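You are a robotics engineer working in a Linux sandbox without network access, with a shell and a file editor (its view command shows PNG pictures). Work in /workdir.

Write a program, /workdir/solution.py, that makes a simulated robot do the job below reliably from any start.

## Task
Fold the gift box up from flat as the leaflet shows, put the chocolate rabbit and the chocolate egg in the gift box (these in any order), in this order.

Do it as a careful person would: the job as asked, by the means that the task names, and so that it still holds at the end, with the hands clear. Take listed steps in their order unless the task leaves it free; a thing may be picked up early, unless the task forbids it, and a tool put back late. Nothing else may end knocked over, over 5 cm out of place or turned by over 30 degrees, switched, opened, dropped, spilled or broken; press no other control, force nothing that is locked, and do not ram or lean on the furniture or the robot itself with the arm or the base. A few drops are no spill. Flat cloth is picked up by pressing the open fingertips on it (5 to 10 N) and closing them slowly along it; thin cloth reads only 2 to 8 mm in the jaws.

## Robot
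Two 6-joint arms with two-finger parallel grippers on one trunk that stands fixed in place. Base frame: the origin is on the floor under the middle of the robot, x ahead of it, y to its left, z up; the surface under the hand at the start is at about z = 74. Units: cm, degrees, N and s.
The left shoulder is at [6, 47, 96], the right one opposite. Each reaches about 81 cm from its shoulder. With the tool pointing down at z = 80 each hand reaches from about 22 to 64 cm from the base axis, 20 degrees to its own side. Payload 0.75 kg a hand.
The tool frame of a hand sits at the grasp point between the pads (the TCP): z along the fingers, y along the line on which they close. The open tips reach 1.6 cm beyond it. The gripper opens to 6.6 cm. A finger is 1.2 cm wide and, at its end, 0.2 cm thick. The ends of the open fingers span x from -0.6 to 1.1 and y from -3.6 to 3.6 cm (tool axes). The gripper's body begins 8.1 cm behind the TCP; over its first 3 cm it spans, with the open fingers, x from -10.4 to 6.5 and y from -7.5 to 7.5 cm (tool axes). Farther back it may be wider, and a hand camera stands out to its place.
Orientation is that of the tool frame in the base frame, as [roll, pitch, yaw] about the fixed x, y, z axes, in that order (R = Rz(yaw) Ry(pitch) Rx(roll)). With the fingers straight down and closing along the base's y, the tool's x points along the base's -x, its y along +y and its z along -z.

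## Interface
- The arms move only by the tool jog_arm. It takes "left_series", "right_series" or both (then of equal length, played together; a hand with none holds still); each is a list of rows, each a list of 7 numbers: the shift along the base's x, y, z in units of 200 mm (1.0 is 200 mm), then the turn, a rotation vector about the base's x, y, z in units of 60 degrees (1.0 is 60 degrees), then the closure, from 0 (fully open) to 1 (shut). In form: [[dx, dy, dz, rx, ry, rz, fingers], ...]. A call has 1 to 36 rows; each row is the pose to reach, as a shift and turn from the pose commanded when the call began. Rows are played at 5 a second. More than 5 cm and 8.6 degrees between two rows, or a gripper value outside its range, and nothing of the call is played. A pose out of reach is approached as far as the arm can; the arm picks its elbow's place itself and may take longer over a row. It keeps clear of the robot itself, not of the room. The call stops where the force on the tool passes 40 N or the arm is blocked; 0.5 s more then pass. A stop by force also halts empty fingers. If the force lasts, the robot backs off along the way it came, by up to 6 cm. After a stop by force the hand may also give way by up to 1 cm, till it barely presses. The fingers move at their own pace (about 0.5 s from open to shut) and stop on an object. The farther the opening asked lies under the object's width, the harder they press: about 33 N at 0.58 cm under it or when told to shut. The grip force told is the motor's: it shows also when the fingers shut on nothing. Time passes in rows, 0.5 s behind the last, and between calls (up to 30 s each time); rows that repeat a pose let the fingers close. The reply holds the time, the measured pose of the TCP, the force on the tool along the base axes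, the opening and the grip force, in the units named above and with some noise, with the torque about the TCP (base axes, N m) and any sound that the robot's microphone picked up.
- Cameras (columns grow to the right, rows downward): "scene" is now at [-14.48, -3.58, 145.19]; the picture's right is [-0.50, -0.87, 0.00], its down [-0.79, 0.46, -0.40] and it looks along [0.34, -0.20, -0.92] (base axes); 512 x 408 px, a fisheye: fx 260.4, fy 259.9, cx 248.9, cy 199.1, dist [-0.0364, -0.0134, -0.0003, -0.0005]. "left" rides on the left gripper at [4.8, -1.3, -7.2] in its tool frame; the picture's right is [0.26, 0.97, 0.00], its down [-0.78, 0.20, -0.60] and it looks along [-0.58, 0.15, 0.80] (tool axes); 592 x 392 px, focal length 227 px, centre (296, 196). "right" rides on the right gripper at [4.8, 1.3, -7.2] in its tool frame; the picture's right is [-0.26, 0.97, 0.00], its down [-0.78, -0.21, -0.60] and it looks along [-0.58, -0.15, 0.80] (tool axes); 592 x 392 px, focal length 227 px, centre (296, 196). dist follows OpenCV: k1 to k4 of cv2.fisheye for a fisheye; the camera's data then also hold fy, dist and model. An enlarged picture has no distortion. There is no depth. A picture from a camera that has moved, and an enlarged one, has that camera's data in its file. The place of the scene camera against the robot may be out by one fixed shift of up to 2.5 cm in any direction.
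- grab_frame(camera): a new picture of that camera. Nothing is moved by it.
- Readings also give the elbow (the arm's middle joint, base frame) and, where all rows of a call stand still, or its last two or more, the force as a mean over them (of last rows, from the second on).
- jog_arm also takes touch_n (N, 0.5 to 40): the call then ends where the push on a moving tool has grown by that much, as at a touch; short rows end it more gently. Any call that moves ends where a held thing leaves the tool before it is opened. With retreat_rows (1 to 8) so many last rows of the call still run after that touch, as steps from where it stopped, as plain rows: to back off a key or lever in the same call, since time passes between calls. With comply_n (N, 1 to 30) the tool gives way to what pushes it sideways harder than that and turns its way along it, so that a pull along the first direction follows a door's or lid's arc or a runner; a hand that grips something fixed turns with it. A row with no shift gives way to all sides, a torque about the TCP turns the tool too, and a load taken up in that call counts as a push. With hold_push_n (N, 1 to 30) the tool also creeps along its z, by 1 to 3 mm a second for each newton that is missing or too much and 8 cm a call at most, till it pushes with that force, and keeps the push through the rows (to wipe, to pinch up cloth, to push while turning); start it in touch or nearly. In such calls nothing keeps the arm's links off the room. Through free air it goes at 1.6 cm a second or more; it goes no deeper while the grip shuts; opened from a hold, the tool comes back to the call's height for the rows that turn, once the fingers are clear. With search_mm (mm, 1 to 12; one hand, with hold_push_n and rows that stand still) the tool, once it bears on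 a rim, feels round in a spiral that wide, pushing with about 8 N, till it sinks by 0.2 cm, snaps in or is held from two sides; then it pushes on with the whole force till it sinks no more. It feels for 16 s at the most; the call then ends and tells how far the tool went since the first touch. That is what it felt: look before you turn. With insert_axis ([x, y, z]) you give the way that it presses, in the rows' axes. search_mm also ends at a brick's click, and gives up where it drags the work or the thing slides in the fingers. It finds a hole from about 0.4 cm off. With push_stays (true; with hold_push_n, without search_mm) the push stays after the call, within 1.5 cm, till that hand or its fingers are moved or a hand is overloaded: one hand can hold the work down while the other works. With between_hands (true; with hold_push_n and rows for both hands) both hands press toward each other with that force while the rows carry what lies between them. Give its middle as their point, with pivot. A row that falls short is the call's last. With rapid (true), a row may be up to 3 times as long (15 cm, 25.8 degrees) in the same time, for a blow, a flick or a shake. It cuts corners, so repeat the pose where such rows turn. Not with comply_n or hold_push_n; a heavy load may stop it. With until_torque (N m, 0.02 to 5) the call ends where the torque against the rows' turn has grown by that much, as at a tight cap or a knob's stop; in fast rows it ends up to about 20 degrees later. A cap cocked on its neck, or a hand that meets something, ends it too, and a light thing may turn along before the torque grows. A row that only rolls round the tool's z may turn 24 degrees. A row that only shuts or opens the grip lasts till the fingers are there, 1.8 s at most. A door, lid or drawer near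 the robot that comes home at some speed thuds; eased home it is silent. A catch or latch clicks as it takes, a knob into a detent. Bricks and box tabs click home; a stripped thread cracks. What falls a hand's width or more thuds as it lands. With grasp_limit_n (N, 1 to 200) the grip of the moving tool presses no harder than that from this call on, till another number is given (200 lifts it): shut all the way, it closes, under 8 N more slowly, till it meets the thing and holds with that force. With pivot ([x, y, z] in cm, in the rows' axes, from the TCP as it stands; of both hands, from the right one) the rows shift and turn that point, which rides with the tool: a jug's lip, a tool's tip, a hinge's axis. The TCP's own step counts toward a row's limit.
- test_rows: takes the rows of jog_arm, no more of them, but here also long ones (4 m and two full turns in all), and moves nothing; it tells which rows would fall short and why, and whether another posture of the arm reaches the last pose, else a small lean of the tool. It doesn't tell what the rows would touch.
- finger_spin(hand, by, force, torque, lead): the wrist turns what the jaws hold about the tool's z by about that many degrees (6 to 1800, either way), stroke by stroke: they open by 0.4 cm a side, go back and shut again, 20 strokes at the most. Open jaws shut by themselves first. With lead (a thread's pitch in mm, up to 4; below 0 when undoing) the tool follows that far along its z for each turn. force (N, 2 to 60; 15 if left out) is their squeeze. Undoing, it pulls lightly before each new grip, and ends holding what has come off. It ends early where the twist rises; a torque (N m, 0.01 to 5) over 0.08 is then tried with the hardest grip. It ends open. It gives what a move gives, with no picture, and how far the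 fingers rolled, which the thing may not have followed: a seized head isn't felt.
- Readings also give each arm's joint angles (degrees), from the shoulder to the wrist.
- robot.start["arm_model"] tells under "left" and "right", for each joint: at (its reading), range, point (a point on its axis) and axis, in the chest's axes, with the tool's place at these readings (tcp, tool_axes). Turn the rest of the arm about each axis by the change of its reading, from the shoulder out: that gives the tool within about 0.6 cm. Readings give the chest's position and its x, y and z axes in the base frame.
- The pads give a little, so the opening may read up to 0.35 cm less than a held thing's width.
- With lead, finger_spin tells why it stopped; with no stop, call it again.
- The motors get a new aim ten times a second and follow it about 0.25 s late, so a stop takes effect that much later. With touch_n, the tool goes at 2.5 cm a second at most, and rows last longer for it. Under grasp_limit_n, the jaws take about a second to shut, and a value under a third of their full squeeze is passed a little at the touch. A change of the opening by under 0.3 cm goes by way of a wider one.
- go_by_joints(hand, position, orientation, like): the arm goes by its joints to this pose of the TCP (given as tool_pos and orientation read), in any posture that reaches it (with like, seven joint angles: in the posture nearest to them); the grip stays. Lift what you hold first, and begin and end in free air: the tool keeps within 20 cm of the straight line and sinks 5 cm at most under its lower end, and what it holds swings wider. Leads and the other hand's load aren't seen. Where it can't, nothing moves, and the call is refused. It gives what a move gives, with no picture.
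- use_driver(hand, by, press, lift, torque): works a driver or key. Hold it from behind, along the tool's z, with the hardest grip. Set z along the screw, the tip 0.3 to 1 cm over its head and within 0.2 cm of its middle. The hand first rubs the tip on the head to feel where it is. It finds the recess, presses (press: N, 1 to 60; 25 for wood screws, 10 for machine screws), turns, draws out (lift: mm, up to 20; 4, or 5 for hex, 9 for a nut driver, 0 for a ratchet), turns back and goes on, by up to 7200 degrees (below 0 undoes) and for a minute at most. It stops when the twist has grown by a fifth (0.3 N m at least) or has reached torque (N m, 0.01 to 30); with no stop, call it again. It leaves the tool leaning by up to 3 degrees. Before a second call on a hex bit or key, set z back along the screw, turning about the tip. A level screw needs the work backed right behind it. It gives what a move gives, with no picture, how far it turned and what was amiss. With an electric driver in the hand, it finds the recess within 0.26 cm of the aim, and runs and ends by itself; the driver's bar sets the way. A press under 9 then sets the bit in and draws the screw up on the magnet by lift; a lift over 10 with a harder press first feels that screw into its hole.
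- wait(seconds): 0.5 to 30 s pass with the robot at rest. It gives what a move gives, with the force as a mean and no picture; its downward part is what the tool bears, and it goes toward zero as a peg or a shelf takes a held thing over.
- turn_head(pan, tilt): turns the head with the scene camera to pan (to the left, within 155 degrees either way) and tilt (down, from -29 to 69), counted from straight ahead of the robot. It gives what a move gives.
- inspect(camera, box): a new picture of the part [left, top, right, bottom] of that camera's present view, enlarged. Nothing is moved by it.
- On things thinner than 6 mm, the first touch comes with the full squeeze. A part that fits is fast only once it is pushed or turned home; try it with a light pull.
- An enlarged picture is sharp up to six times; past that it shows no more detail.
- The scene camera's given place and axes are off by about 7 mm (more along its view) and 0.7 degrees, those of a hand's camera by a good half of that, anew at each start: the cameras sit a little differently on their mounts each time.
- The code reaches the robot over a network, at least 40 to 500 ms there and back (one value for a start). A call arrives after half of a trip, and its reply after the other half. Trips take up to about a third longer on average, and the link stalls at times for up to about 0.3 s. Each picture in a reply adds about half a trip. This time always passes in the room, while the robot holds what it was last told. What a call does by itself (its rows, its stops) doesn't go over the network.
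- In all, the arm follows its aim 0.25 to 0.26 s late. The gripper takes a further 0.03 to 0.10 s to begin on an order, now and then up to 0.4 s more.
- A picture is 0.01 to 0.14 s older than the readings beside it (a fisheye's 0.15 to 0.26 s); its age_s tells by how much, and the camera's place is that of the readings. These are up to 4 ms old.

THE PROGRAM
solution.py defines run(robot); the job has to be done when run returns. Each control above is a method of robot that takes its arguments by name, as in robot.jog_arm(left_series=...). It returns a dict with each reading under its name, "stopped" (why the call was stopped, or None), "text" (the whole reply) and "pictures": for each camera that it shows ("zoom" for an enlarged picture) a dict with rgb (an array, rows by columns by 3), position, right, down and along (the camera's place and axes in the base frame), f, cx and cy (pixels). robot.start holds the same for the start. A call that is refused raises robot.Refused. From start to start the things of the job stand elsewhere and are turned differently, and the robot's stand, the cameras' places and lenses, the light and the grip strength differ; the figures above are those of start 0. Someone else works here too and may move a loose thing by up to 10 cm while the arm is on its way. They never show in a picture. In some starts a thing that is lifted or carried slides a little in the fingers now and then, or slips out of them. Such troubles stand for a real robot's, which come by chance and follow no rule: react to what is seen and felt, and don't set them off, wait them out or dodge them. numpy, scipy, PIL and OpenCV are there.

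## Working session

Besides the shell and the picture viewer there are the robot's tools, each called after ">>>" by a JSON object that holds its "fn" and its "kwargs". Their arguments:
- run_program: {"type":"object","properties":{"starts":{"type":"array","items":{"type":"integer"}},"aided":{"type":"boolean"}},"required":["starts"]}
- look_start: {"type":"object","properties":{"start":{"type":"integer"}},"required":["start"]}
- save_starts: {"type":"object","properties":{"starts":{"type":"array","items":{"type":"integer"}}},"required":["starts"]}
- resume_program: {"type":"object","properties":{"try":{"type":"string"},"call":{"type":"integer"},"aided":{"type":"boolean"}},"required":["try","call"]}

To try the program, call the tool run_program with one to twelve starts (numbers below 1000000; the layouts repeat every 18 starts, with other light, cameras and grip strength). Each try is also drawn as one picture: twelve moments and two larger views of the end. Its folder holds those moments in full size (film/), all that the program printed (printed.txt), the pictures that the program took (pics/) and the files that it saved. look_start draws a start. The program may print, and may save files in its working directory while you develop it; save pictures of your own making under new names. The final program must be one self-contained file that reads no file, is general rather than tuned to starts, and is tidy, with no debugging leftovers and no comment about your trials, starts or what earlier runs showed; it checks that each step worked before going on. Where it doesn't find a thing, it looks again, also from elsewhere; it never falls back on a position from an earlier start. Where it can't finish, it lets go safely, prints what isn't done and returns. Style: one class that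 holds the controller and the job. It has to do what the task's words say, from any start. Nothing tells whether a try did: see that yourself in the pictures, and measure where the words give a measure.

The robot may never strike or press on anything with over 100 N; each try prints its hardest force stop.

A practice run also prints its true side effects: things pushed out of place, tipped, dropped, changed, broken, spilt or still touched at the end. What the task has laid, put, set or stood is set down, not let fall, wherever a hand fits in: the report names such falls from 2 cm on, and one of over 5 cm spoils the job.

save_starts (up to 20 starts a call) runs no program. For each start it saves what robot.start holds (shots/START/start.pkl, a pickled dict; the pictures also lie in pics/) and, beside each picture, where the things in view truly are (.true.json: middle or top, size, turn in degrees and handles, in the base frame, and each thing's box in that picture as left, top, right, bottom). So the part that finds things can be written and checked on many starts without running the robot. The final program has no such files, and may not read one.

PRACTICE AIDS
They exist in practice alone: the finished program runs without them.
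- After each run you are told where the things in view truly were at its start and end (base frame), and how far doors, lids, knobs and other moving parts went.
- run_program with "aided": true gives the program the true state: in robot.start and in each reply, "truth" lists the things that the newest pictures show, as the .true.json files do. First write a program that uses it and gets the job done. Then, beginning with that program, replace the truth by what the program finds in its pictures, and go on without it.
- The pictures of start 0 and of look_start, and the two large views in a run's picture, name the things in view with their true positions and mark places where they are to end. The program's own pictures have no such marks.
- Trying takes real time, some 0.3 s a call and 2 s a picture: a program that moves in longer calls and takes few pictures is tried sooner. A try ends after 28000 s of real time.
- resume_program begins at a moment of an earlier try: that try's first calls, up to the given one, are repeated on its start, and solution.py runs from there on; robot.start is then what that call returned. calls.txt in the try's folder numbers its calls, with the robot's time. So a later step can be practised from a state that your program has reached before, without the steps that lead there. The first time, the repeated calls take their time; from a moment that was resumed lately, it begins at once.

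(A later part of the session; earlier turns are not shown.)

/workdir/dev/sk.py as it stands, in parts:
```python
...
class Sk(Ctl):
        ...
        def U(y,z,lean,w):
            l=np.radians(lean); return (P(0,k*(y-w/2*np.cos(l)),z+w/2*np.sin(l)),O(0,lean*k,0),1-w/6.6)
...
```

>>> {"fn": "run_program", "kwargs": {"starts": [0,18,36,54], "aided": true}}

```text
start 0: the program crashed; ended at 1 s after 1 calls; force stops 0; side effects: none; picture: runs/065_start0/film.png
truly, at the start (base frame, cm): gift box middle [39.7, -4.1, 74.1], turned -96.0 degrees; chocolate rabbit middle [58.6, 19.6, 77.9], turned 77.0 degrees; gift box inside top [40.1, -4.1, 74.3], turned -96.0 degrees; chocolate egg middle [34.7, -43.0, 75.5], turned 110.0 degrees; gift box left front ear middle [32.5, 8.4, 74.1], turned to 0.0 degrees (shut 90.0, open 0.0); gift box left wall top middle [41.2, 10.3, 74.1], turned to 0.0 degrees (shut 90.0, open 0.0); gift box left outer wall middle [40.9, 7.6, 74.1], turned to 0.0 degrees (shut 90.0, open 0.0); gift box left inner wall middle [41.5, 13.0, 74.1], turned to 0.0 degrees (shut 90.0, open 0.0); gift box right inner wall middle [37.8, -21.1, 74.1], turned to 0.0 degrees (shut 90.0, open 0.0); gift box right wall top middle [38.1, -18.5, 74.1], turned to 0.0 degrees (shut 90.0, open 0.0); gift box front wall middle [31.1, -3.2, 74.1], turned to 0.0 degrees (shut 90.0, open 0.0); gift box right back ear middle [46.8, -16.6, 74.1], turned to 0.0 degrees (shut 90.0, open 0.0); gift box left back ear middle [49.3, 6.7, 74.1], turned to 0.0 degrees (shut 90.0, open 0.0); gift box right outer wall middle [38.4, -15.7, 74.1], turned to 0.0 degrees (shut 90.0, open 0.0); gift box right front ear middle [30.0, -14.8, 74.1], turned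 to 0.0 degrees (shut 90.0, open 0.0); gift box back wall middle [48.2, -5.0, 74.1], turned to -0.0 degrees (shut 90.0, open 0.0)
truly, at the end (base frame, cm): gift box middle [39.7, -4.1, 74.1], turned -96.0 degrees; chocolate rabbit middle [58.6, 19.6, 77.9], turned 77.0 degrees; gift box inside top [40.1, -4.1, 74.3], turned -96.0 degrees; chocolate egg middle [34.7, -43.0, 75.5], turned 110.0 degrees; gift box left front ear middle [32.5, 8.4, 74.1], turned to 0.0 degrees (shut 90.0, open 0.0); gift box left wall top middle [41.2, 10.3, 74.1], turned to 0.0 degrees (shut 90.0, open 0.0); gift box left outer wall middle [40.9, 7.6, 74.1], turned to 0.0 degrees (shut 90.0, open 0.0); gift box left inner wall middle [41.5, 13.0, 74.1], turned to 0.0 degrees (shut 90.0, open 0.0); gift box right inner wall middle [37.8, -21.1, 74.1], turned to 0.0 degrees (shut 90.0, open 0.0); gift box right wall top middle [38.1, -18.5, 74.1], turned to 0.0 degrees (shut 90.0, open 0.0); gift box front wall middle [31.1, -3.2, 74.1], turned to 0.0 degrees (shut 90.0, open 0.0); gift box right back ear middle [46.8, -16.6, 74.1], turned to 0.0 degrees (shut 90.0, open 0.0); gift box left back ear middle [49.3, 6.7, 74.1], turned to 0.0 degrees (shut 90.0, open 0.0); gift box right outer wall middle [38.4, -15.7, 74.1], turned to 0.0 degrees (shut 90.0, open 0.0); gift box right front ear middle [30.0, -14.8, 74.1], turned to 0.0 degrees (shut 90.0, open 0.0); gift box back wall middle [48.2, -5.0, 74.1], turned to -0.0 degrees (shut 90.0, open 0.0)
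truly, parts that move: gift box left front ear turns from 90 (shut) to 0 (open) degrees: 0 at the start, 0 to 0 on the way, 0 at the end; gift box left wall top turns from 90 (shut) to 0 (open) degrees: 0 at the start, 0 to 0 on the way, 0 at the end; gift box left outer wall turns from 90 (shut) to 0 (open) degrees: 0 at the start, 0 to 0 on the way, 0 at the end; gift box left inner wall turns from 90 (shut) to 0 (open) degrees: 0 at the start, 0 to 0 on the way, 0 at the end; gift box right inner wall turns from 90 (shut) to 0 (open) degrees: 0 at the start, 0 to 0 on the way, 0 at the end; gift box right wall top turns from 90 (shut) to 0 (open) degrees: 0 at the start, 0 to 0 on the way, 0 at the end; gift box front wall turns from 90 (shut) to 0 (open) degrees: 0 at the start, 0 to 0 on the way, 0 at the end; gift box right back ear turns from 90 (shut) to 0 (open) degrees: 0 at the start, 0 to 0 on the way, 0 at the end
Traceback (most recent call last):
  File "solution.py", line 482, in run
    s.go(**{h:[(s.ctip(h)+A(0,0,4),),(A(35,38*k,102),DOWN)] for k,h in HAND.items()},step=4)
    ~~~~^^^^^^^^^^^^^^^^^^^^^^^^^^^^^^^^^^^^^^^^^^^^^^^^^^^^^^^^^^^^^^^^^^^^^^^^^^^^^^^^^^^^
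  File "solution.py", line 231, in go
    if not Ctl.go(s,**k): raise SystemError('stopped')
           ~~~~~~^^^^^^^
  File "solution.py", line 202, in go
    ok=s.play(paths,**opt)
  File "solution.py", line 39, in play
    s.call('jog_arm',**{h+'_series':s.rows(h,P) for h,P in part.items()},**opt)
    ~~~~~~^^^^^^^^^^^^^^^^^^^^^^^^^^^^^^^^^^^^^^^^^^^^^^^^^^^^^^^^^^^^^^^^^^^^^
  File "solution.py", line 23, in call
    r=getattr(s.robot,name)(**k); s.r={**s.r,**r}; s.n+=1
Refused: row 1 steps farther than a row can; nothing moved

start 18: the program ran to its end; ended at 76 s after 47 calls; force stops 0; side effects: none; picture: runs/065_start18/film.png
truly, at the start (base frame, cm): gift box middle [39.7, -4.1, 74.1], turned -96.0 degrees; chocolate rabbit middle [58.6, 19.6, 77.9], turned 77.0 degrees; gift box inside top [40.1, -4.1, 74.3], turned -96.0 degrees; chocolate egg middle [34.7, -43.0, 75.5], turned 110.0 degrees; boxwood ball middle [39.5, 88.0, 78.6], turned -90.0 degrees; gift box right inner wall middle [37.8, -21.1, 74.1], turned to 0.0 degrees (shut 90.0, open 0.0); gift box right wall top middle [38.1, -18.5, 74.1], turned to 0.0 degrees (shut 90.0, open 0.0); boxwood ball middle [44.7, 88.0, 78.6], turned -90.0 degrees; gift box right outer wall middle [38.4, -15.7, 74.1], turned to 0.0 degrees (shut 90.0, open 0.0); gift box right front ear middle [30.0, -14.8, 74.1], turned to 0.0 degrees (shut 90.0, open 0.0); wooden egg middle [30.3, 85.0, 76.4], turned -90.0 degrees; boxwood ball middle [49.9, 88.0, 78.6], turned -90.0 degrees; gift box right back ear middle [46.8, -16.6, 74.1], turned to 0.0 degrees (shut 90.0, open 0.0); boxwood ball middle [55.1, 88.0, 78.6], turned -90.0 degrees; wooden carrot middle [39.5, 94.0, 78.5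], turned -90.0 degrees; gift box front wall middle [31.1, -3.2, 74.1], turned to 0.0 degrees (shut 90.0, open 0.0)
truly, at the end (base frame, cm): gift box middle [37.5, 3.8, 74.2], turned -92.0 degrees; chocolate rabbit middle [58.6, 19.6, 77.9], turned 77.0 degrees; gift box inside top [37.9, 3.8, 74.3], turned -92.0 degrees; chocolate egg middle [34.7, -43.0, 75.5], turned 110.0 degrees; gift box right inner wall middle [36.9, -13.3, 74.2], turned to -0.0 degrees (shut 90.0, open 0.0); gift box left inner wall middle [38.1, 21.0, 74.2], turned to 0.0 degrees (shut 90.0, open 0.0); gift box right wall top middle [37.0, -10.6, 74.2], turned to 1.1 degrees (shut 90.0, open 0.0); gift box left wall top middle [38.0, 18.3, 74.2], turned to 0.4 degrees (shut 90.0, open 0.0); gift box right outer wall middle [37.1, -7.9, 74.2], turned to 0.0 degrees (shut 90.0, open 0.0); gift box left outer wall middle [37.9, 15.6, 74.2], turned to -0.0 degrees (shut 90.0, open 0.0); gift box right front ear middle [28.7, -7.5, 74.2], turned to 0.1 degrees (shut 90.0, open 0.0); gift box right back ear middle [45.5, -8.1, 74.2], turned to 0.2 degrees (shut 90.0, open 0.0); gift box left front ear middle [29.5, 15.8, 74.2], turned to 0.0 degrees (shut 90.0, open 0.0); gift box left back ear middle [46.4, 15.2, 74.2], turned to 0.0 degrees (shut 90.0, open 0.0); gift box front wall middle [28.9, 4.1, 74.2], turned to 0.1 degrees (shut 90.0, open 0.0); gift box back wall middle [46.1, 3.5, 74.2], turned to 0.1 degrees (shut 90.0, open 0.0)
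truly, parts that move: gift box right inner wall turns from 90 (shut) to 0 (open) degrees: 0 at the start, 0 to 0 on the way, -0 at the end; gift box right wall top turns from 90 (shut) to 0 (open) degrees: 0 at the start, 0 to 1.1 on the way, 1.1 at the end; gift box right outer wall turns from 90 (shut) to 0 (open) degrees: 0 at the start, -0.1 to 0 on the way, 0 at the end; gift box right front ear turns from 90 (shut) to 0 (open) degrees: 0 at the start, 0 to 0.1 on the way, 0.1 at the end; gift box right back ear turns from 90 (shut) to 0 (open) degrees: 0 at the start, 0 to 0.2 on the way, 0.2 at the end; gift box front wall turns from 90 (shut) to 0 (open) degrees: 0 at the start, 0 to 0.1 on the way, 0.1 at the end; gift box left inner wall turns from 90 (shut) to 0 (open) degrees: 0 at the start, 0 to 0 on the way, 0 at the end; gift box left wall top turns from 90 (shut) to 0 (open) degrees: 0 at the start, 0 to 0.4 on the way, 0.4 at the end

start 36: the program crashed; ended at 0 s after 1 calls; force stops 0; side effects: none; picture: runs/065_start36/film.png
truly, at the start (base frame, cm): gift box middle [39.7, -4.1, 74.1], turned -96.0 degrees; chocolate rabbit middle [58.6, 19.6, 77.9], turned 77.0 degrees; gift box inside top [40.1, -4.1, 74.3], turned -96.0 degrees; chocolate egg middle [34.7, -43.0, 75.5], turned 110.0 degrees; gift box right inner wall middle [37.8, -21.1, 74.1], turned to 0.0 degrees (shut 90.0, open 0.0); gift box right wall top middle [38.1, -18.5, 74.1], turned to 0.0 degrees (shut 90.0, open 0.0); gift box right outer wall middle [38.4, -15.7, 74.1], turned to 0.0 degrees (shut 90.0, open 0.0); gift box right front ear middle [30.0, -14.8, 74.1], turned to 0.0 degrees (shut 90.0, open 0.0); gift box right back ear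 middle [46.8, -16.6, 74.1], turned to 0.0 degrees (shut 90.0, open 0.0); gift box left front ear middle [32.5, 8.4, 74.1], turned to 0.0 degrees (shut 90.0, open 0.0); gift box front wall middle [31.1, -3.2, 74.1], turned to 0.0 degrees (shut 90.0, open 0.0); gift box left wall top middle [41.2, 10.3, 74.1], turned to 0.0 degrees (shut 90.0, open 0.0); gift box left outer wall middle [40.9, 7.6, 74.1], turned to 0.0 degrees (shut 90.0, open 0.0); gift box left inner wall middle [41.5, 13.0, 74.1], turned to 0.0 degrees (shut 90.0, open 0.0); gift box back wall middle [48.2, -5.0, 74.1], turned to -0.0 degrees (shut 90.0, open 0.0); gift box left back ear middle [49.3, 6.7, 74.1], turned to 0.0 degrees (shut 90.0, open 0.0)
truly, at the end (base frame, cm): gift box middle [39.7, -4.1, 74.1], turned -96.0 degrees; chocolate rabbit middle [58.6, 19.6, 77.9], turned 77.0 degrees; gift box inside top [40.1, -4.1, 74.3], turned -96.0 degrees; chocolate egg middle [34.7, -43.0, 75.5], turned 110.0 degrees; gift box right inner wall middle [37.8, -21.1, 74.1], turned to 0.0 degrees (shut 90.0, open 0.0); gift box right wall top middle [38.1, -18.5, 74.1], turned to 0.0 degrees (shut 90.0, open 0.0); gift box right outer wall middle [38.4, -15.7, 74.1], turned to 0.0 degrees (shut 90.0, open 0.0); gift box right front ear middle [30.0, -14.8, 74.1], turned to 0.0 degrees (shut 90.0, open 0.0); gift box right back ear middle [46.8, -16.6, 74.1], turned to 0.0 degrees (shut 90.0, open 0.0); gift box left front ear middle [32.5, 8.4, 74.1], turned to 0.0 degrees (shut 90.0, open 0.0); gift box front wall middle [31.1, -3.2, 74.1], turned to 0.0 degrees (shut 90.0, open 0.0); gift box left wall top middle [41.2, 10.3, 74.1], turned to 0.0 degrees (shut 90.0, open 0.0); gift box left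 outer wall middle [40.9, 7.6, 74.1], turned to 0.0 degrees (shut 90.0, open 0.0); gift box left inner wall middle [41.5, 13.0, 74.1], turned to 0.0 degrees (shut 90.0, open 0.0); gift box back wall middle [48.2, -5.0, 74.1], turned to -0.0 degrees (shut 90.0, open 0.0); gift box left back ear middle [49.3, 6.7, 74.1], turned to 0.0 degrees (shut 90.0, open 0.0)
truly, parts that move: gift box right inner wall turns from 90 (shut) to 0 (open) degrees: 0 at the start, 0 to 0 on the way, 0 at the end; gift box right wall top turns from 90 (shut) to 0 (open) degrees: 0 at the start, 0 to 0 on the way, 0 at the end; gift box right outer wall turns from 90 (shut) to 0 (open) degrees: 0 at the start, 0 to 0 on the way, 0 at the end; gift box right front ear turns from 90 (shut) to 0 (open) degrees: 0 at the start, 0 to 0 on the way, 0 at the end; gift box right back ear turns from 90 (shut) to 0 (open) degrees: 0 at the start, 0 to 0 on the way, 0 at the end; gift box left front ear turns from 90 (shut) to 0 (open) degrees: 0 at the start, 0 to 0 on the way, 0 at the end; gift box front wall turns from 90 (shut) to 0 (open) degrees: 0 at the start, 0 to 0 on the way, 0 at the end; gift box left wall top turns from 90 (shut) to 0 (open) degrees: 0 at the start, 0 to 0 on the way, 0 at the end
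Traceback (most recent call last):
  File "solution.py", line 482, in run
    s.go(**{h:[(s.ctip(h)+A(0,0,4),),(A(35,38*k,102),DOWN)] for k,h in HAND.items()},step=4)
    ~~~~^^^^^^^^^^^^^^^^^^^^^^^^^^^^^^^^^^^^^^^^^^^^^^^^^^^^^^^^^^^^^^^^^^^^^^^^^^^^^^^^^^^^
  File "solution.py", line 231, in go
    if not Ctl.go(s,**k): raise SystemError('stopped')
           ~~~~~~^^^^^^^
  File "solution.py", line 202, in go
    ok=s.play(paths,**opt)
  File "solution.py", line 39, in play
    s.call('jog_arm',**{h+'_series':s.rows(h,P) for h,P in part.items()},**opt)
    ~~~~~~^^^^^^^^^^^^^^^^^^^^^^^^^^^^^^^^^^^^^^^^^^^^^^^^^^^^^^^^^^^^^^^^^^^^^
  File "solution.py", line 23, in call
    r=getattr(s.robot,name)(**k); s.r={**s.r,**r}; s.n+=1
Refused: row 1 steps farther than a row can; nothing moved

start 54: the program crashed; ended at 0 s after 1 calls; force stops 0; side effects: none; picture: runs/065_start54/film.png
truly, at the start (base frame, cm): gift box middle [39.7, -4.1, 74.1], turned -96.0 degrees; chocolate rabbit middle [58.6, 19.6, 77.9], turned 77.0 degrees; gift box inside top [40.1, -4.1, 74.3], turned -96.0 degrees; chocolate egg middle [34.7, -43.0, 75.5], turned 110.0 degrees; gift box left front ear middle [32.5, 8.4, 74.1], turned to 0.0 degrees (shut 90.0, open 0.0); gift box left wall top middle [41.2, 10.3, 74.1], turned to 0.0 degrees (shut 90.0, open 0.0); gift box left outer wall middle [40.9, 7.6, 74.1], turned to 0.0 degrees (shut 90.0, open 0.0); gift box left inner wall middle [41.5, 13.0, 74.1], turned to 0.0 degrees (shut 90.0, open 0.0); gift box right inner wall middle [37.8, -21.1, 74.1], turned to 0.0 degrees (shut 90.0, open 0.0); gift box right wall top middle [38.1, -18.5, 74.1], turned to 0.0 degrees (shut 90.0, open 0.0); gift box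 front wall middle [31.1, -3.2, 74.1], turned to 0.0 degrees (shut 90.0, open 0.0); gift box right back ear middle [46.8, -16.6, 74.1], turned to 0.0 degrees (shut 90.0, open 0.0); gift box left back ear middle [49.3, 6.7, 74.1], turned to 0.0 degrees (shut 90.0, open 0.0); gift box right outer wall middle [38.4, -15.7, 74.1], turned to 0.0 degrees (shut 90.0, open 0.0); gift box back wall middle [48.2, -5.0, 74.1], turned to -0.0 degrees (shut 90.0, open 0.0); gift box right front ear middle [30.0, -14.8, 74.1], turned to 0.0 degrees (shut 90.0, open 0.0)
truly, at the end (base frame, cm): gift box middle [39.7, -4.1, 74.1], turned -96.0 degrees; chocolate rabbit middle [58.6, 19.6, 77.9], turned 77.0 degrees; gift box inside top [40.1, -4.1, 74.3], turned -96.0 degrees; chocolate egg middle [34.7, -43.0, 75.5], turned 110.0 degrees; gift box left front ear middle [32.5, 8.4, 74.1], turned to 0.0 degrees (shut 90.0, open 0.0); gift box left wall top middle [41.2, 10.3, 74.1], turned to 0.0 degrees (shut 90.0, open 0.0); gift box left outer wall middle [40.9, 7.6, 74.1], turned to 0.0 degrees (shut 90.0, open 0.0); gift box left inner wall middle [41.5, 13.0, 74.1], turned to 0.0 degrees (shut 90.0, open 0.0); gift box right inner wall middle [37.8, -21.1, 74.1], turned to 0.0 degrees (shut 90.0, open 0.0); gift box right wall top middle [38.1, -18.5, 74.1], turned to 0.0 degrees (shut 90.0, open 0.0); gift box front wall middle [31.1, -3.2, 74.1], turned to 0.0 degrees (shut 90.0, open 0.0); gift box right back ear middle [46.8, -16.6, 74.1], turned to 0.0 degrees (shut 90.0, open 0.0); gift box left back ear middle [49.3, 6.7, 74.1], turned to 0.0 degrees (shut 90.0, open 0.0); gift box right outer wall middle [38.4, -15.7, 74.1], turned to 0.0 degrees (shut 90.0, open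 0.0); gift box back wall middle [48.2, -5.0, 74.1], turned to -0.0 degrees (shut 90.0, open 0.0); gift box right front ear middle [30.0, -14.8, 74.1], turned to 0.0 degrees (shut 90.0, open 0.0)
truly, parts that move: gift box left front ear turns from 90 (shut) to 0 (open) degrees: 0 at the start, 0 to 0 on the way, 0 at the end; gift box left wall top turns from 90 (shut) to 0 (open) degrees: 0 at the start, 0 to 0 on the way, 0 at the end; gift box left outer wall turns from 90 (shut) to 0 (open) degrees: 0 at the start, 0 to 0 on the way, 0 at the end; gift box left inner wall turns from 90 (shut) to 0 (open) degrees: 0 at the start, 0 to 0 on the way, 0 at the end; gift box right inner wall turns from 90 (shut) to 0 (open) degrees: 0 at the start, 0 to 0 on the way, 0 at the end; gift box right wall top turns from 90 (shut) to 0 (open) degrees: 0 at the start, 0 to 0 on the way, 0 at the end; gift box front wall turns from 90 (shut) to 0 (open) degrees: 0 at the start, 0 to 0 on the way, 0 at the end; gift box right back ear turns from 90 (shut) to 0 (open) degrees: 0 at the start, 0 to 0 on the way, 0 at the end
Traceback (most recent call last):
  File "solution.py", line 482, in run
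    s.go(**{h:[(s.ctip(h)+A(0,0,4),),(A(35,38*k,102),DOWN)] for k,h in HAND.items()},step=4)
    ~~~~^^^^^^^^^^^^^^^^^^^^^^^^^^^^^^^^^^^^^^^^^^^^^^^^^^^^^^^^^^^^^^^^^^^^^^^^^^^^^^^^^^^^
  File "solution.py", line 231, in go
    if not Ctl.go(s,**k): raise SystemError('stopped')
           ~~~~~~^^^^^^^
  File "solution.py", line 202, in go
    ok=s.play(paths,**opt)
  File "solution.py", line 39, in play
    s.call('jog_arm',**{h+'_series':s.rows(h,P) for h,P in part.items()},**opt)
    ~~~~~~^^^^^^^^^^^^^^^^^^^^^^^^^^^^^^^^^^^^^^^^^^^^^^^^^^^^^^^^^^^^^^^^^^^^^
  File "solution.py", line 23, in call
    r=getattr(s.robot,name)(**k); s.r={**s.r,**r}; s.n+=1
Refused: row 1 steps farther than a row can; nothing moved
```

```bash
cd /workdir; ls runs | tail -4; grep -hE "ERR|STOP|gap|UNREA" runs/06[5-8]*/log.txt | cut -c1-200; ls -la runs/065*/
```

```text
065_start0
065_start18
065_start36
065_start54
runs/065_start0/:
total 812
drwxr-xr-x  4 agent agent   4096 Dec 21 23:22 .
drwxr-xr-x 70 agent agent   4096 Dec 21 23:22 ..
drwxr-xr-x  2 agent agent   4096 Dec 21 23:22 film
-rw-r--r--  1 agent agent 774888 Jan  1  1970 film.png
-rw-r--r--  1 agent agent      0 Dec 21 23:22 log.txt
drwxr-xr-x  2 agent agent   4096 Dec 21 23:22 pics
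-rw-r--r--  1 agent agent   1208 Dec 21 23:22 printed.txt
-rw-r--r--  1 agent agent  29487 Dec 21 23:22 solution.py

runs/065_start18/:
total 15316
drwxr-xr-x  4 agent agent     4096 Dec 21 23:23 .
drwxr-xr-x 70 agent agent     4096 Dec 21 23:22 ..
-rw-r--r--  1 agent agent 14211986 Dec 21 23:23 cal.pkl
-rw-r--r--  1 agent agent      885 Jan  1  1970 calls.txt
-rw-r--r--  1 agent agent    54033 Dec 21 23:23 data.pkl
drwxr-xr-x  2 agent agent     4096 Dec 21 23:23 film
-rw-r--r--  1 agent agent  1182108 Jan  1  1970 film.png
-rw-r--r--  1 agent agent     2224 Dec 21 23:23 log.txt
drwxr-xr-x  2 agent agent     4096 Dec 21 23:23 pics
-rw-r--r--  1 agent agent        0 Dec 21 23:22 printed.txt
-rw-r--r--  1 agent agent    29487 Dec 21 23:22 solution.py
-rw-r--r--  1 agent agent   168272 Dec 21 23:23 states.pkl

runs/065_start36/:
total 796
drwxr-xr-x  4 agent agent   4096 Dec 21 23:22 .
drwxr-xr-x 70 agent agent   4096 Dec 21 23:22 ..
drwxr-xr-x  2 agent agent   4096 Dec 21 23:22 film
-rw-r--r--  1 agent agent 761078 Jan  1  1970 film.png
-rw-r--r--  1 agent agent      0 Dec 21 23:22 log.txt
drwxr-xr-x  2 agent agent   4096 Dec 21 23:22 pics
-rw-r--r--  1 agent agent   1208 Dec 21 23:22 printed.txt
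-rw-r--r--  1 agent agent  29487 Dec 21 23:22 solution.py

runs/065_start54/:
total 716
drwxr-xr-x  4 agent agent   4096 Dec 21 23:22 .
drwxr-xr-x 70 agent agent   4096 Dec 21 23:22 ..
drwxr-xr-x  2 agent agent   4096 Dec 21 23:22 film
-rw-r--r--  1 agent agent 677545 Jan  1  1970 film.png
-rw-r--r--  1 agent agent      0 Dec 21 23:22 log.txt
drwxr-xr-x  2 agent agent   4096 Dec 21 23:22 pics
-rw-r--r--  1 agent agent   1208 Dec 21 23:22 printed.txt
-rw-r--r--  1 agent agent  29487 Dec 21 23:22 solution.py
```

```bash
cd /workdir; python3 - <<'E'
import pickle,cv2,numpy as np
D=pickle.load(open('runs/065_start18/cal.pkl','rb'))
for t,p,r in D[:5]: print(t,p['rgb'].shape,{k:(np.round(v,2) if not isinstance(v,str) else v) for k,v in p.items() if k!='rgb'})
z=[cv2.resize(D[i][1]['rgb'],(672,672)) for i in (1,2)]
cv2.imwrite('m0.png',np.hstack(z)[...,::-1])
h=[cv2.resize(p['rgb'],(444,294)) for t,p,r in D[4:12]]
cv2.imwrite('m.png',np.vstack([np.hstack(h[:4]),np.hstack(h[4:])])[...,::-1])
print(cv2.__version__, D[0][2]['text'][-600:])
E
```

```text
scene (408, 512, 3) {'position': array([-1.1570e+01,  1.0000e-02,  1.4685e+02]), 'right': array([ 0., -1.,  0.]), 'down': array([-0.82, -0.  , -0.57]), 'along': array([ 0.57,  0.  , -0.82]), 'f': np.float64(260.4), 'cx': np.float64(248.9), 'cy': np.float64(199.1), 'fy': np.float64(259.9), 'dist': array([-0.04, -0.01, -0.  , -0.  ]), 'model': 'fisheye', 'age_s': np.float64(0.19)}
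zoom (512, 512, 3) {'position': array([-1.1570e+01,  1.0000e-02,  1.4685e+02]), 'right': array([ 0., -1.,  0.]), 'down': array([-0.82, -0.  , -0.57]), 'along': array([ 0.57,  0.  , -0.82]), 'f': np.float64(821.6), 'cx': np.float64(212.2), 'cy': np.float64(259.7), 'age_s': np.float64(0.21)}
zoom (512, 512, 3) {'position': array([-1.1570e+01,  1.0000e-02,  1.4685e+02]), 'right': array([ 0., -1.,  0.]), 'down': array([-0.82, -0.  , -0.57]), 'along': array([ 0.57,  0.  , -0.82]), 'f': np.float64(1538.3), 'cx': np.float64(347.7), 'cy': np.float64(275.0), 'age_s': np.float64(0.22)}
zoom (512, 512, 3) {'position': array([-1.1570e+01,  1.0000e-02,  1.4685e+02]), 'right': array([ 0., -1.,  0.]), 'down': array([-0.82, -0.  , -0.57]), 'along': array([ 0.57,  0.  , -0.82]), 'f': np.float64(821.6), 'cx': np.float64(298.8), 'cy': np.float64(237.9), 'age_s': np.float64(0.21)}
left flap (392, 592, 3) {'position': array([33.27, 24.7 , 88.52]), 'right': array([-0.23,  0.96, -0.16]), 'down': array([0.79, 0.28, 0.55]), 'along': array([ 0.57,  0.  , -0.82]), 'f': np.float64(227.1), 'cx': np.float64(296.0), 'cy': np.float64(196.0), 'age_s': np.float64(0.03)}
4.12.0 taken
```

View /workdir/m0.png

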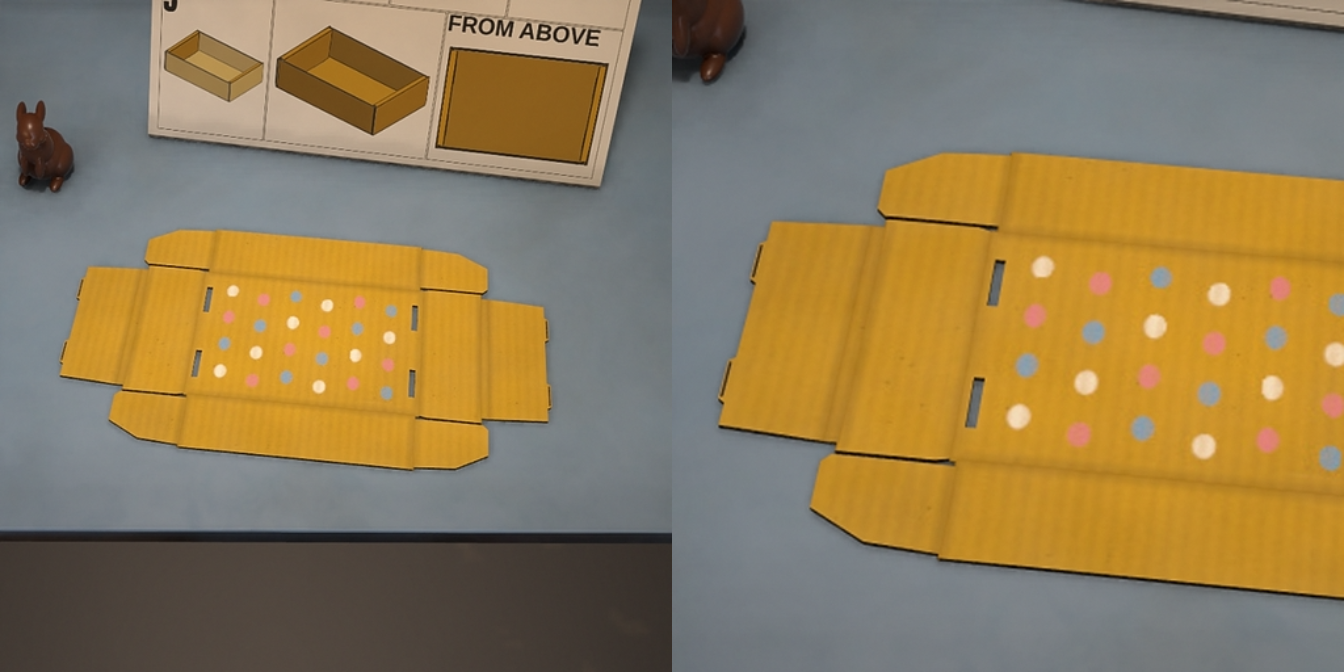

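View /workdir/m.png

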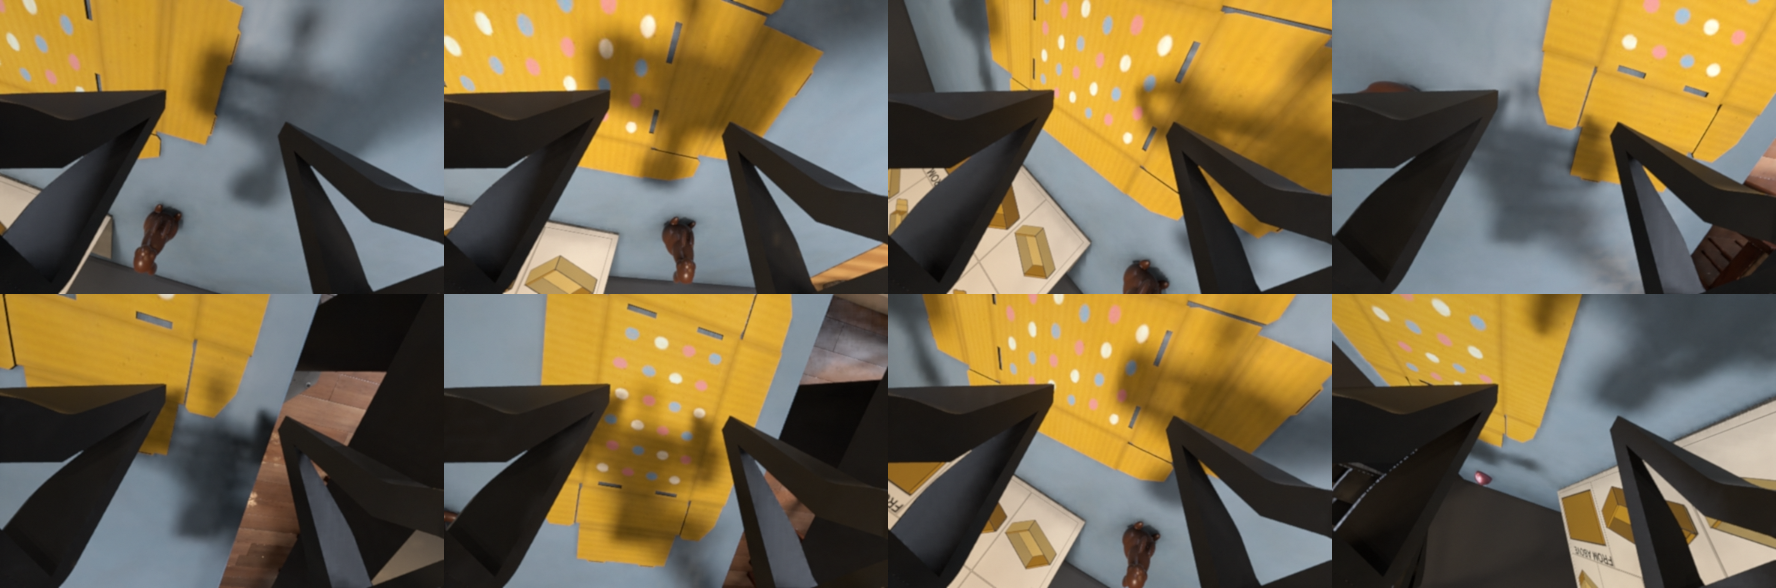

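```bash
cd /workdir; cat > dev/vis.py <<'E'
import numpy as np, cv2, pickle
from scipy.spatial.transform import Rotation as Rot
from scipy.optimize import least_squares
np.set_printoptions(precision=2, suppress=True, linewidth=170)
def project(cam,P):
    d=np.asarray(P,float)-cam['position']; x,y,z=d@cam['right'],d@cam['down'],d@cam['along']
    if cam.get('model')=='fisheye':
        r=np.hypot(x,y)+1e-9; th=np.arctan2(r,z); k=cam['dist']; td=th*(1+k[0]*th**2+k[1]*th**4+k[2]*th**6+k[3]*th**8)
        return np.stack([cam['cx']+cam['f']*td*x/r,cam['cy']+cam['fy']*td*y/r],-1)
    z=np.maximum(z,0.1)
    return np.stack([cam['cx']+cam['f']*x/z,cam['cy']+cam['f']*y/z],-1)
def boxframe(r):
    t=[t for t in r['truth'] if t['name']=='gift box'][0]; yaw=np.radians(t['yaw']); U=np.array([np.cos(yaw),np.sin(yaw),0])
    if U[1]<0: U=-U
    return np.array([*t['centre'][:2],74.]),np.column_stack([[U[1],-U[0],0],U,[0,0,1]])
def rect(cam,B,X,Y,z,res):
    xs=np.arange(X[1],X[0],-res); ys=np.arange(Y[1],Y[0],-res); G=np.stack(np.broadcast_arrays(xs[:,None],ys[None],z),-1)
    uv=project(cam,G@B[1].T+B[0]).astype(np.float32)
    return cv2.remap(cam['rgb'],uv[...,0],uv[...,1],cv2.INTER_LINEAR)
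E
cd dev; python3 - <<'E'
from vis import *
D=pickle.load(open('../runs/065_start18/cal.pkl','rb'))
t,p,r=D[1]; B=boxframe(r)
# corners of the top face in the 672-px view of the first zoom
im=rect(p,B,(-14,14),(-22,22),0.3,0.03)
t2,p2,r2=D[2]; im2=rect(p2,B,(-14,14),(-22,22),0.3,0.03)
m=im2.sum(2)>0; im[m]=im2[m]
for x in range(-12,13,2): cv2.line(im,(0,int((14-x)/.03)),(15,int((14-x)/.03)),(255,0,0)); cv2.putText(im,str(x),(18,int((14-x)/.03)+4),0,.4,(255,0,0))
for y in range(-20,21,2): cv2.line(im,(int((22-y)/.03),0),(int((22-y)/.03),15),(255,0,0)); cv2.putText(im,str(y),(int((22-y)/.03)-6,28),0,.4,(255,0,0))
cv2.imwrite('../m.png',im[...,::-1])
E
```

```text
(no output)
```

View /workdir/m.png

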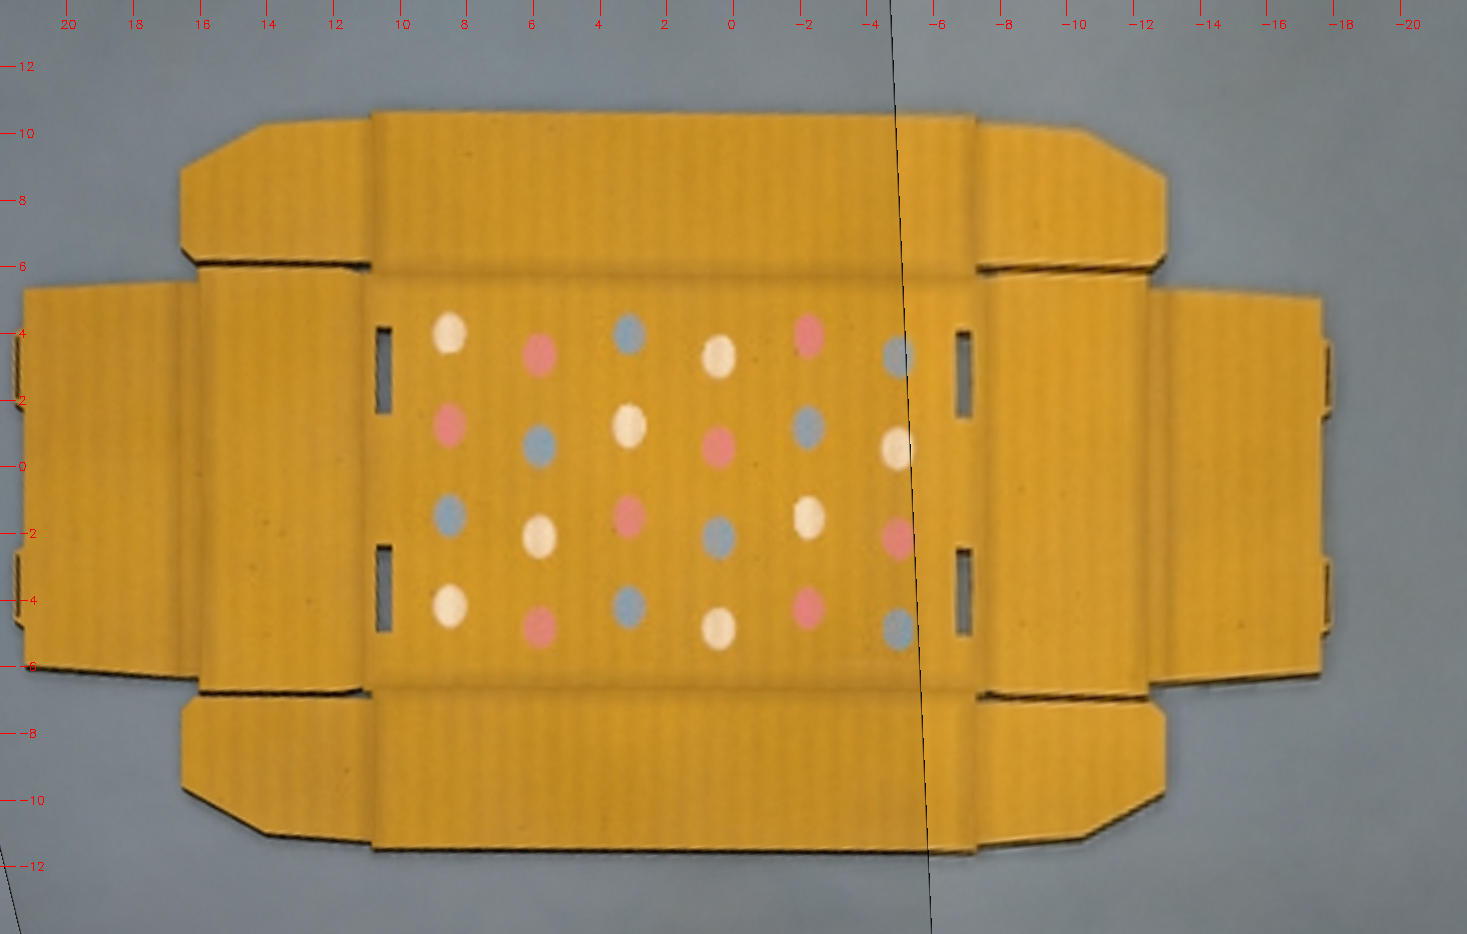

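```bash
cd /workdir/dev; cat >> vis.py <<'E'
DOTS=np.array([[(1.5-j)*2.715+0.33*(-1)**i,(2.5-i)*2.67,0.3] for i in range(6) for j in range(4)])
PINK=np.array([(i+j)%3==1 for i in range(6) for j in range(4)])
def rays(cam,uv):
    uv=np.asarray(uv,float); a=(uv[...,0]-cam['cx'])/cam['f']; b=(uv[...,1]-cam['cy'])/cam.get('fy',cam['f']); c=np.ones_like(a)
    if cam.get('model')=='fisheye':
        td=np.hypot(a,b)+1e-9; th=td.copy(); k=cam['dist']
        for _ in range(8): th=td/(1+k[0]*th**2+k[1]*th**4+k[2]*th**6+k[3]*th**8)
        a,b,c=a*np.sin(th)/td,b*np.sin(th)/td,np.cos(th)
    return np.stack([a,b,c],-1)@np.array([cam['right'],cam['down'],cam['along']])
def onplane(cam,uv,z):
    d=rays(cam,uv); return cam['position']+d*((z-cam['position'][2])/np.minimum(d[...,2],-1e-3))[...,None]
def yellow(rgb):
    r,g,b=cv2.GaussianBlur(rgb.astype(np.float32),(0,0),0.8).transpose(2,0,1)+1
    return (b<0.66*g)&(r>0.95*g)&(r<1.75*g)&(g>22)
def dots(cam):
    n,lab=cv2.connectedComponents((~yellow(cam['rgb'])).astype(np.uint8),connectivity=4)
    from scipy import ndimage
    out=[]
    H,W=lab.shape
    for i,sl in enumerate(ndimage.find_objects(lab),1):
        if sl[0].start==0 or sl[1].start==0 or sl[0].stop==H or sl[1].stop==W: continue
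        v,u=np.nonzero(lab[sl]==i)
        if not 12<len(u)<3000: continue
        v+=sl[0].start; u+=sl[1].start; uv=np.c_[u,v]
        Q=onplane(cam,uv,74.3)[:,:2]; sd=np.sqrt(np.linalg.eigvalsh(np.cov(Q.T)).clip(0))
        if not(0.16<sd[0] and sd[1]<0.46 and sd[1]<1.8*sd[0]): continue
        r,g,b=np.median(cam['rgb'][v,u],0)
        out.append((*uv.mean(0),r>1.3*g))
    return np.array(out).reshape(-1,3)
def match(Q,pink,tol=0.55):
    """best rigid placing of the dot pattern on points Q"""
    best=(0,); M=DOTS[:,0]+1j*DOTS[:,1]; q=Q[:,0]+1j*Q[:,1]; res=[]
    for yaw in np.radians(np.arange(-90,90,3)):
        m=M*np.exp(1j*yaw); c=(q[:,None]-m)[pink[:,None]==PINK]
        D=np.abs(c[:,None]-c); sc=np.clip(1-(D/tol/1.5)**2,0,1).sum(1); i=sc.argmax(); res.append((sc[i],yaw,c[D[i]<tol].mean()))
    sc,yaw,c=max(res,key=lambda t:t[0])
    D=np.abs(q[:,None]-c-M*np.exp(1j*yaw)); ok=D.min(1)<1.0
    return np.nonzero(ok)[0],D.argmin(1)[ok],c,yaw
def pnp(cam,uv,P):
    K=np.array([[cam['f'],0,cam['cx']],[0,cam['f'],cam['cy']],[0,0,1]]); R0=np.array([cam['right'],cam['down'],cam['along']])
    def f(x):
        R=R0@Rot.from_rotvec(x[3:]).as_matrix().T; c=dict(cam,position=cam['position']+x[:3],right=R[0],down=R[1],along=R[2]); return (project(c,P)-uv).ravel()
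    r=least_squares(f,np.zeros(6),loss='soft_l1',f_scale=0.5); return r.x,np.sqrt(np.mean(r.fun**2))
E
cat > c1.py <<'E'
from vis import *
import sys
D=pickle.load(open(sys.argv[1],'rb'))
for t,p,r in D[1:]:
    B=boxframe(r); d=dots(p)
    if len(d)<5: print(t,len(d)); continue
    Q=onplane(p,d[:,:2],74.3); i,j,c,yaw=match(Q,d[:,2]>0)
    if t=='zoom':
        m=DOTS[j,0]+1j*DOTS[j,1]; q=Q[i,0]+1j*Q[i,1]; a=np.vdot(m-m.mean(),q-q.mean())/np.vdot(m-m.mean(),m-m.mean()); c=q.mean()-a*m.mean()
        print(t,len(d),len(i),np.round(c,2),np.degrees(np.angle(a)).round(2),abs(a).round(4),B[0],np.abs(q-c-a*m).max().round(2)); ya=np.angle(a); continue
    B=(B[0],Rot.from_rotvec([0,0,ya]).as_matrix())
    x,e=pnp(p,d[i,:2]+0.5,DOTS[j]@B[1].T+B[0]); h=t.split()[0]
    tcp=np.array(r[h+'_tool_pos']); R=Rot.from_euler('xyz',r[h+'_orientation'],degrees=True).as_matrix(); tip=tcp+1.6*R[:,2]
    dR=Rot.from_rotvec(x[3:]).as_matrix(); err=p['position']+x[:3]+dR@(tip-p['position'])-tip
    print('%-12s'%t,len(d),len(i),'rms %.2f'%e,'tip err',err,'tool',err@R,'rot',np.degrees(x[3:]),'tool',np.degrees(x[3:])@R)
E
python3 c1.py ../runs/065_start18/cal.pkl
```

```text
zoom 24 24 (39.45-2.26j) -6.2 1.0066 [39.7 -4.1 74. ] 0.06
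zoom 21 21 (39.44-2.27j) -6.19 1.0063 [39.7 -4.1 74. ] 0.06
zoom 24 24 (37.32+5.65j) -2.17 1.0078 [37.5  3.8 74. ] 0.06
left flap    6 6 rms 0.25 tip err [-2.37 -5.36 -0.18] tool [ 2.23 -5.31  1.11] rot [0.37 0.22 0.07] tool [-0.36  0.21 -0.11]
left pinch   11 11 rms 0.36 tip err [ 0.6  -0.12 -0.24] tool [-0.6  -0.1   0.24] rot [ 0.39 -0.26  0.12] tool [-0.4  -0.25 -0.12]
left roll    22 22 rms 0.29 tip err [ 0.51 -0.27 -0.12] tool [-0.52 -0.13  0.25] rot [0.63 0.42 0.05] tool [-0.62  0.32 -0.31]
left ear1    7 7 rms 0.13 tip err [ 0.21  0.3  -0.8 ] tool [-0.51 -0.2   0.69] rot [-0.28  1.39 -0.38] tool [-1.43  0.33  0.01]
left ear2 0
left view    24 24 rms 0.33 tip err [ 0.2   0.43 -0.49] tool [-0.59 -0.18  0.29] rot [-0.23  0.77  0.04] tool [-0.69  0.26 -0.32]
left mid     19 19 rms 0.30 tip err [ 0.56 -0.23 -0.16] tool [-0.56 -0.13  0.23] rot [0.55 0.24 0.08] tool [-0.55  0.2  -0.17]
left hook    12 12 rms 0.24 tip err [ 0.03 -0.82 -0.14] tool [-0.69  0.09  0.47] rot [ 0.53  0.81 -0.32] tool [ 0.84  0.55 -0.15]
right flap   8 8 rms 0.31 tip err [ 0.    0.01 -0.7 ] tool [-0.   -0.11  0.69] rot [-0.91 -1.52  5.51] tool [ 0.83 -0.58 -5.7 ]
right pinch  14 14 rms 0.42 tip err [ 0.17 -0.09 -0.6 ] tool [-0.17 -0.08  0.6 ] rot [-1.12 -1.38  5.16] tool [ 1.05 -1.41 -5.17]
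right roll   23 23 rms 0.29 tip err [-0.28  0.3  -0.63] tool [ 0.29 -0.17  0.67] rot [-1.29 -3.42  4.78] tool [ 1.13  0.22 -5.91]
right ear1 1
right ear2   5 5 rms 0.18 tip err [ 0.03  0.07 -0.92] tool [-0.17  0.03  0.91] rot [-2.3  -1.07  5.48] tool [ 0.3  -2.26 -5.59]
right view   24 24 rms 0.34 tip err [ 0.05 -0.07 -0.81] tool [-0.36  0.06  0.72] rot [-0.63 -2.58  4.86] tool [-0.59 -0.55 -5.48]
right mid    23 23 rms 0.35 tip err [-0.03  0.14 -0.62] tool [ 0.04 -0.1   0.63] rot [-1.36 -2.66  5.1 ] tool [ 1.26 -0.57 -5.75]
right hook   20 20 rms 0.29 tip err [-0.08  0.4  -0.61] tool [-0.12  0.2   0.7 ] rot [-1.6  -2.72  5.34] tool [ 0.22  0.6  -6.17]
```

```bash
cd /workdir
python3 - <<'E'
import pickle,numpy as np
s=pickle.load(open('shots/0/start.pkl','rb'))
print(s['arm_model']['left']['range'],s['arm_model']['left']['at'],s['arm_model']['left']['axis'], s['arm_model']['right']['range'])
print([k for k in s])
E
```

```text
[[-175.0, 175.0], [-104.0, 70.0], [0.0, 0.0], [2.0, 178.0], [-175.0, 175.0], [-105.0, 126.0], [-175.0, 175.0]] [52.74, 20.82, 0.0, 69.4, -0.06, 90.55, 52.58] [[0.0, 0.0, -1.0], [0.7959, 0.6054, 0.0], [0.0, 0.0, 0.0], [0.7959, 0.6054, 0.0], [-0.6054, 0.7959, 0.0039], [0.7959, 0.6054, 0.001], [0.0073, -0.0113, 0.9999]] [[-175.0, 175.0], [-104.0, 70.0], [0.0, 0.0], [2.0, 178.0], [-175.0, 175.0], [-105.0, 126.0], [-175.0, 175.0]]
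['stopped', 'text', 'clock', 'left_tool_pos', 'left_orientation', 'left_wrist_force', 'left_moment', 'left_grip_width', 'left_finger_force', 'left_joint angles', 'left_elbow', 'right_tool_pos', 'right_orientation', 'right_wrist_force', 'right_moment', 'right_grip_width', 'right_finger_force', 'right_joint angles', 'right_elbow', 'chest position', 'chest axes', 'head pan, tilt', 'pictures', 'arm_model']
```

>>> {"fn": "save_starts", "kwargs": {"starts": [18,19,20,21,22,23,24,25,26,27,28,29,30,31,32,33,34,35]}}

```text
shots/18: start.pkl, pics/000_scene.true.json, pics/000_right.true.json, pics/000_left.true.json
shots/19: start.pkl, pics/000_scene.true.json, pics/000_right.true.json, pics/000_left.true.json
shots/20: start.pkl, pics/000_scene.true.json, pics/000_right.true.json, pics/000_left.true.json
shots/21: start.pkl, pics/000_scene.true.json, pics/000_right.true.json, pics/000_left.true.json
shots/22: start.pkl, pics/000_scene.true.json, pics/000_right.true.json, pics/000_left.true.json
shots/23: start.pkl, pics/000_scene.true.json, pics/000_right.true.json, pics/000_left.true.json
shots/24: start.pkl, pics/000_scene.true.json, pics/000_right.true.json, pics/000_left.true.json
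shots/25: start.pkl, pics/000_scene.true.json, pics/000_right.true.json, pics/000_left.true.json
shots/26: start.pkl, pics/000_scene.true.json, pics/000_right.true.json, pics/000_left.true.json
shots/27: start.pkl, pics/000_scene.true.json, pics/000_right.true.json, pics/000_left.true.json
shots/28: start.pkl, pics/000_scene.true.json, pics/000_right.true.json, pics/000_left.true.json
shots/29: start.pkl, pics/000_scene.true.json, pics/000_right.true.json, pics/000_left.true.json
shots/30: start.pkl, pics/000_scene.true.json, pics/000_right.true.json, pics/000_left.true.json
shots/31: start.pkl, pics/000_scene.true.json, pics/000_right.true.json, pics/000_left.true.json
shots/32: start.pkl, pics/000_scene.true.json, pics/000_right.true.json, pics/000_left.true.json
shots/33: start.pkl, pics/000_scene.true.json, pics/000_right.true.json, pics/000_left.true.json
shots/34: start.pkl, pics/000_scene.true.json, pics/000_right.true.json, pics/000_left.true.json
shots/35: start.pkl, pics/000_scene.true.json, pics/000_right.true.json, pics/000_left.true.json
```

>>> {"fn": "save_starts", "kwargs": {"starts": [36,37,38,39,40,41,42,43,44,45,46,47,48,49,50,51,52,53]}}

```text
shots/36: start.pkl, pics/000_scene.true.json, pics/000_right.true.json, pics/000_left.true.json
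shots/37: start.pkl, pics/000_scene.true.json, pics/000_right.true.json, pics/000_left.true.json
shots/38: start.pkl, pics/000_scene.true.json, pics/000_right.true.json, pics/000_left.true.json
shots/39: start.pkl, pics/000_scene.true.json, pics/000_right.true.json, pics/000_left.true.json
shots/40: start.pkl, pics/000_scene.true.json, pics/000_right.true.json, pics/000_left.true.json
shots/41: start.pkl, pics/000_scene.true.json, pics/000_right.true.json, pics/000_left.true.json
shots/42: start.pkl, pics/000_scene.true.json, pics/000_right.true.json, pics/000_left.true.json
shots/43: start.pkl, pics/000_scene.true.json, pics/000_right.true.json, pics/000_left.true.json
shots/44: start.pkl, pics/000_scene.true.json, pics/000_right.true.json, pics/000_left.true.json
shots/45: start.pkl, pics/000_scene.true.json, pics/000_right.true.json, pics/000_left.true.json
shots/46: start.pkl, pics/000_scene.true.json, pics/000_right.true.json, pics/000_left.true.json
shots/47: start.pkl, pics/000_scene.true.json, pics/000_right.true.json, pics/000_left.true.json
shots/48: start.pkl, pics/000_scene.true.json, pics/000_right.true.json, pics/000_left.true.json
shots/49: start.pkl, pics/000_scene.true.json, pics/000_right.true.json, pics/000_left.true.json
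shots/50: start.pkl, pics/000_scene.true.json, pics/000_right.true.json, pics/000_left.true.json
shots/51: start.pkl, pics/000_scene.true.json, pics/000_right.true.json, pics/000_left.true.json
shots/52: start.pkl, pics/000_scene.true.json, pics/000_right.true.json, pics/000_left.true.json
shots/53: start.pkl, pics/000_scene.true.json, pics/000_right.true.json, pics/000_left.true.json
```

```bash
cd /workdir/dev; python3 - <<'E'
from vis import *
import json,glob
B=(np.zeros(3),np.eye(3)); ims=[]
for i in range(54):
    s=pickle.load(open(f'../shots/{i}/start.pkl','rb'))
    ims.append(rect(s['pictures']['scene'],B,(15,80),(-56,56),74,0.5))
cv2.imwrite('../m.png',np.vstack([np.hstack(ims[r*9:r*9+9]) for r in range(6)])[...,::-1])
L={}
for i in range(54):
    for f in glob.glob(f'../shots/{i}/pics/*.true.json'):
        T=json.load(open(f)); T=T if isinstance(T,list) else T['things']
        for t in T:
            if t['name']=='leaflet': L[i%18]=(t['centre'][:2],t['yaw'])
print(sorted(L.items()))
P=np.array([pickle.load(open(f'../shots/{i}/start.pkl','rb'))[h+'_tool_pos'] for i in range(54) for h in('left','right')]).reshape(54,2,3)
print(P.min(0),P.max(0))
E
```

```text
[(2, ([66.6, -3.6], -93.0)), (4, ([57.3, -1.2], -92.0)), (12, ([58.1, 6.2], -82.0)), (13, ([62.2, 8.0], -91.0)), (16, ([62.1, 7.2], -74.0)), (17, ([60.9, -16.0], -88.0))]
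[[ 26.88  -0.63  94.41]
 [ 27.05 -42.48  96.69]] [[ 43.35  67.74 107.43]
 [ 46.92  -7.65 107.82]]
```

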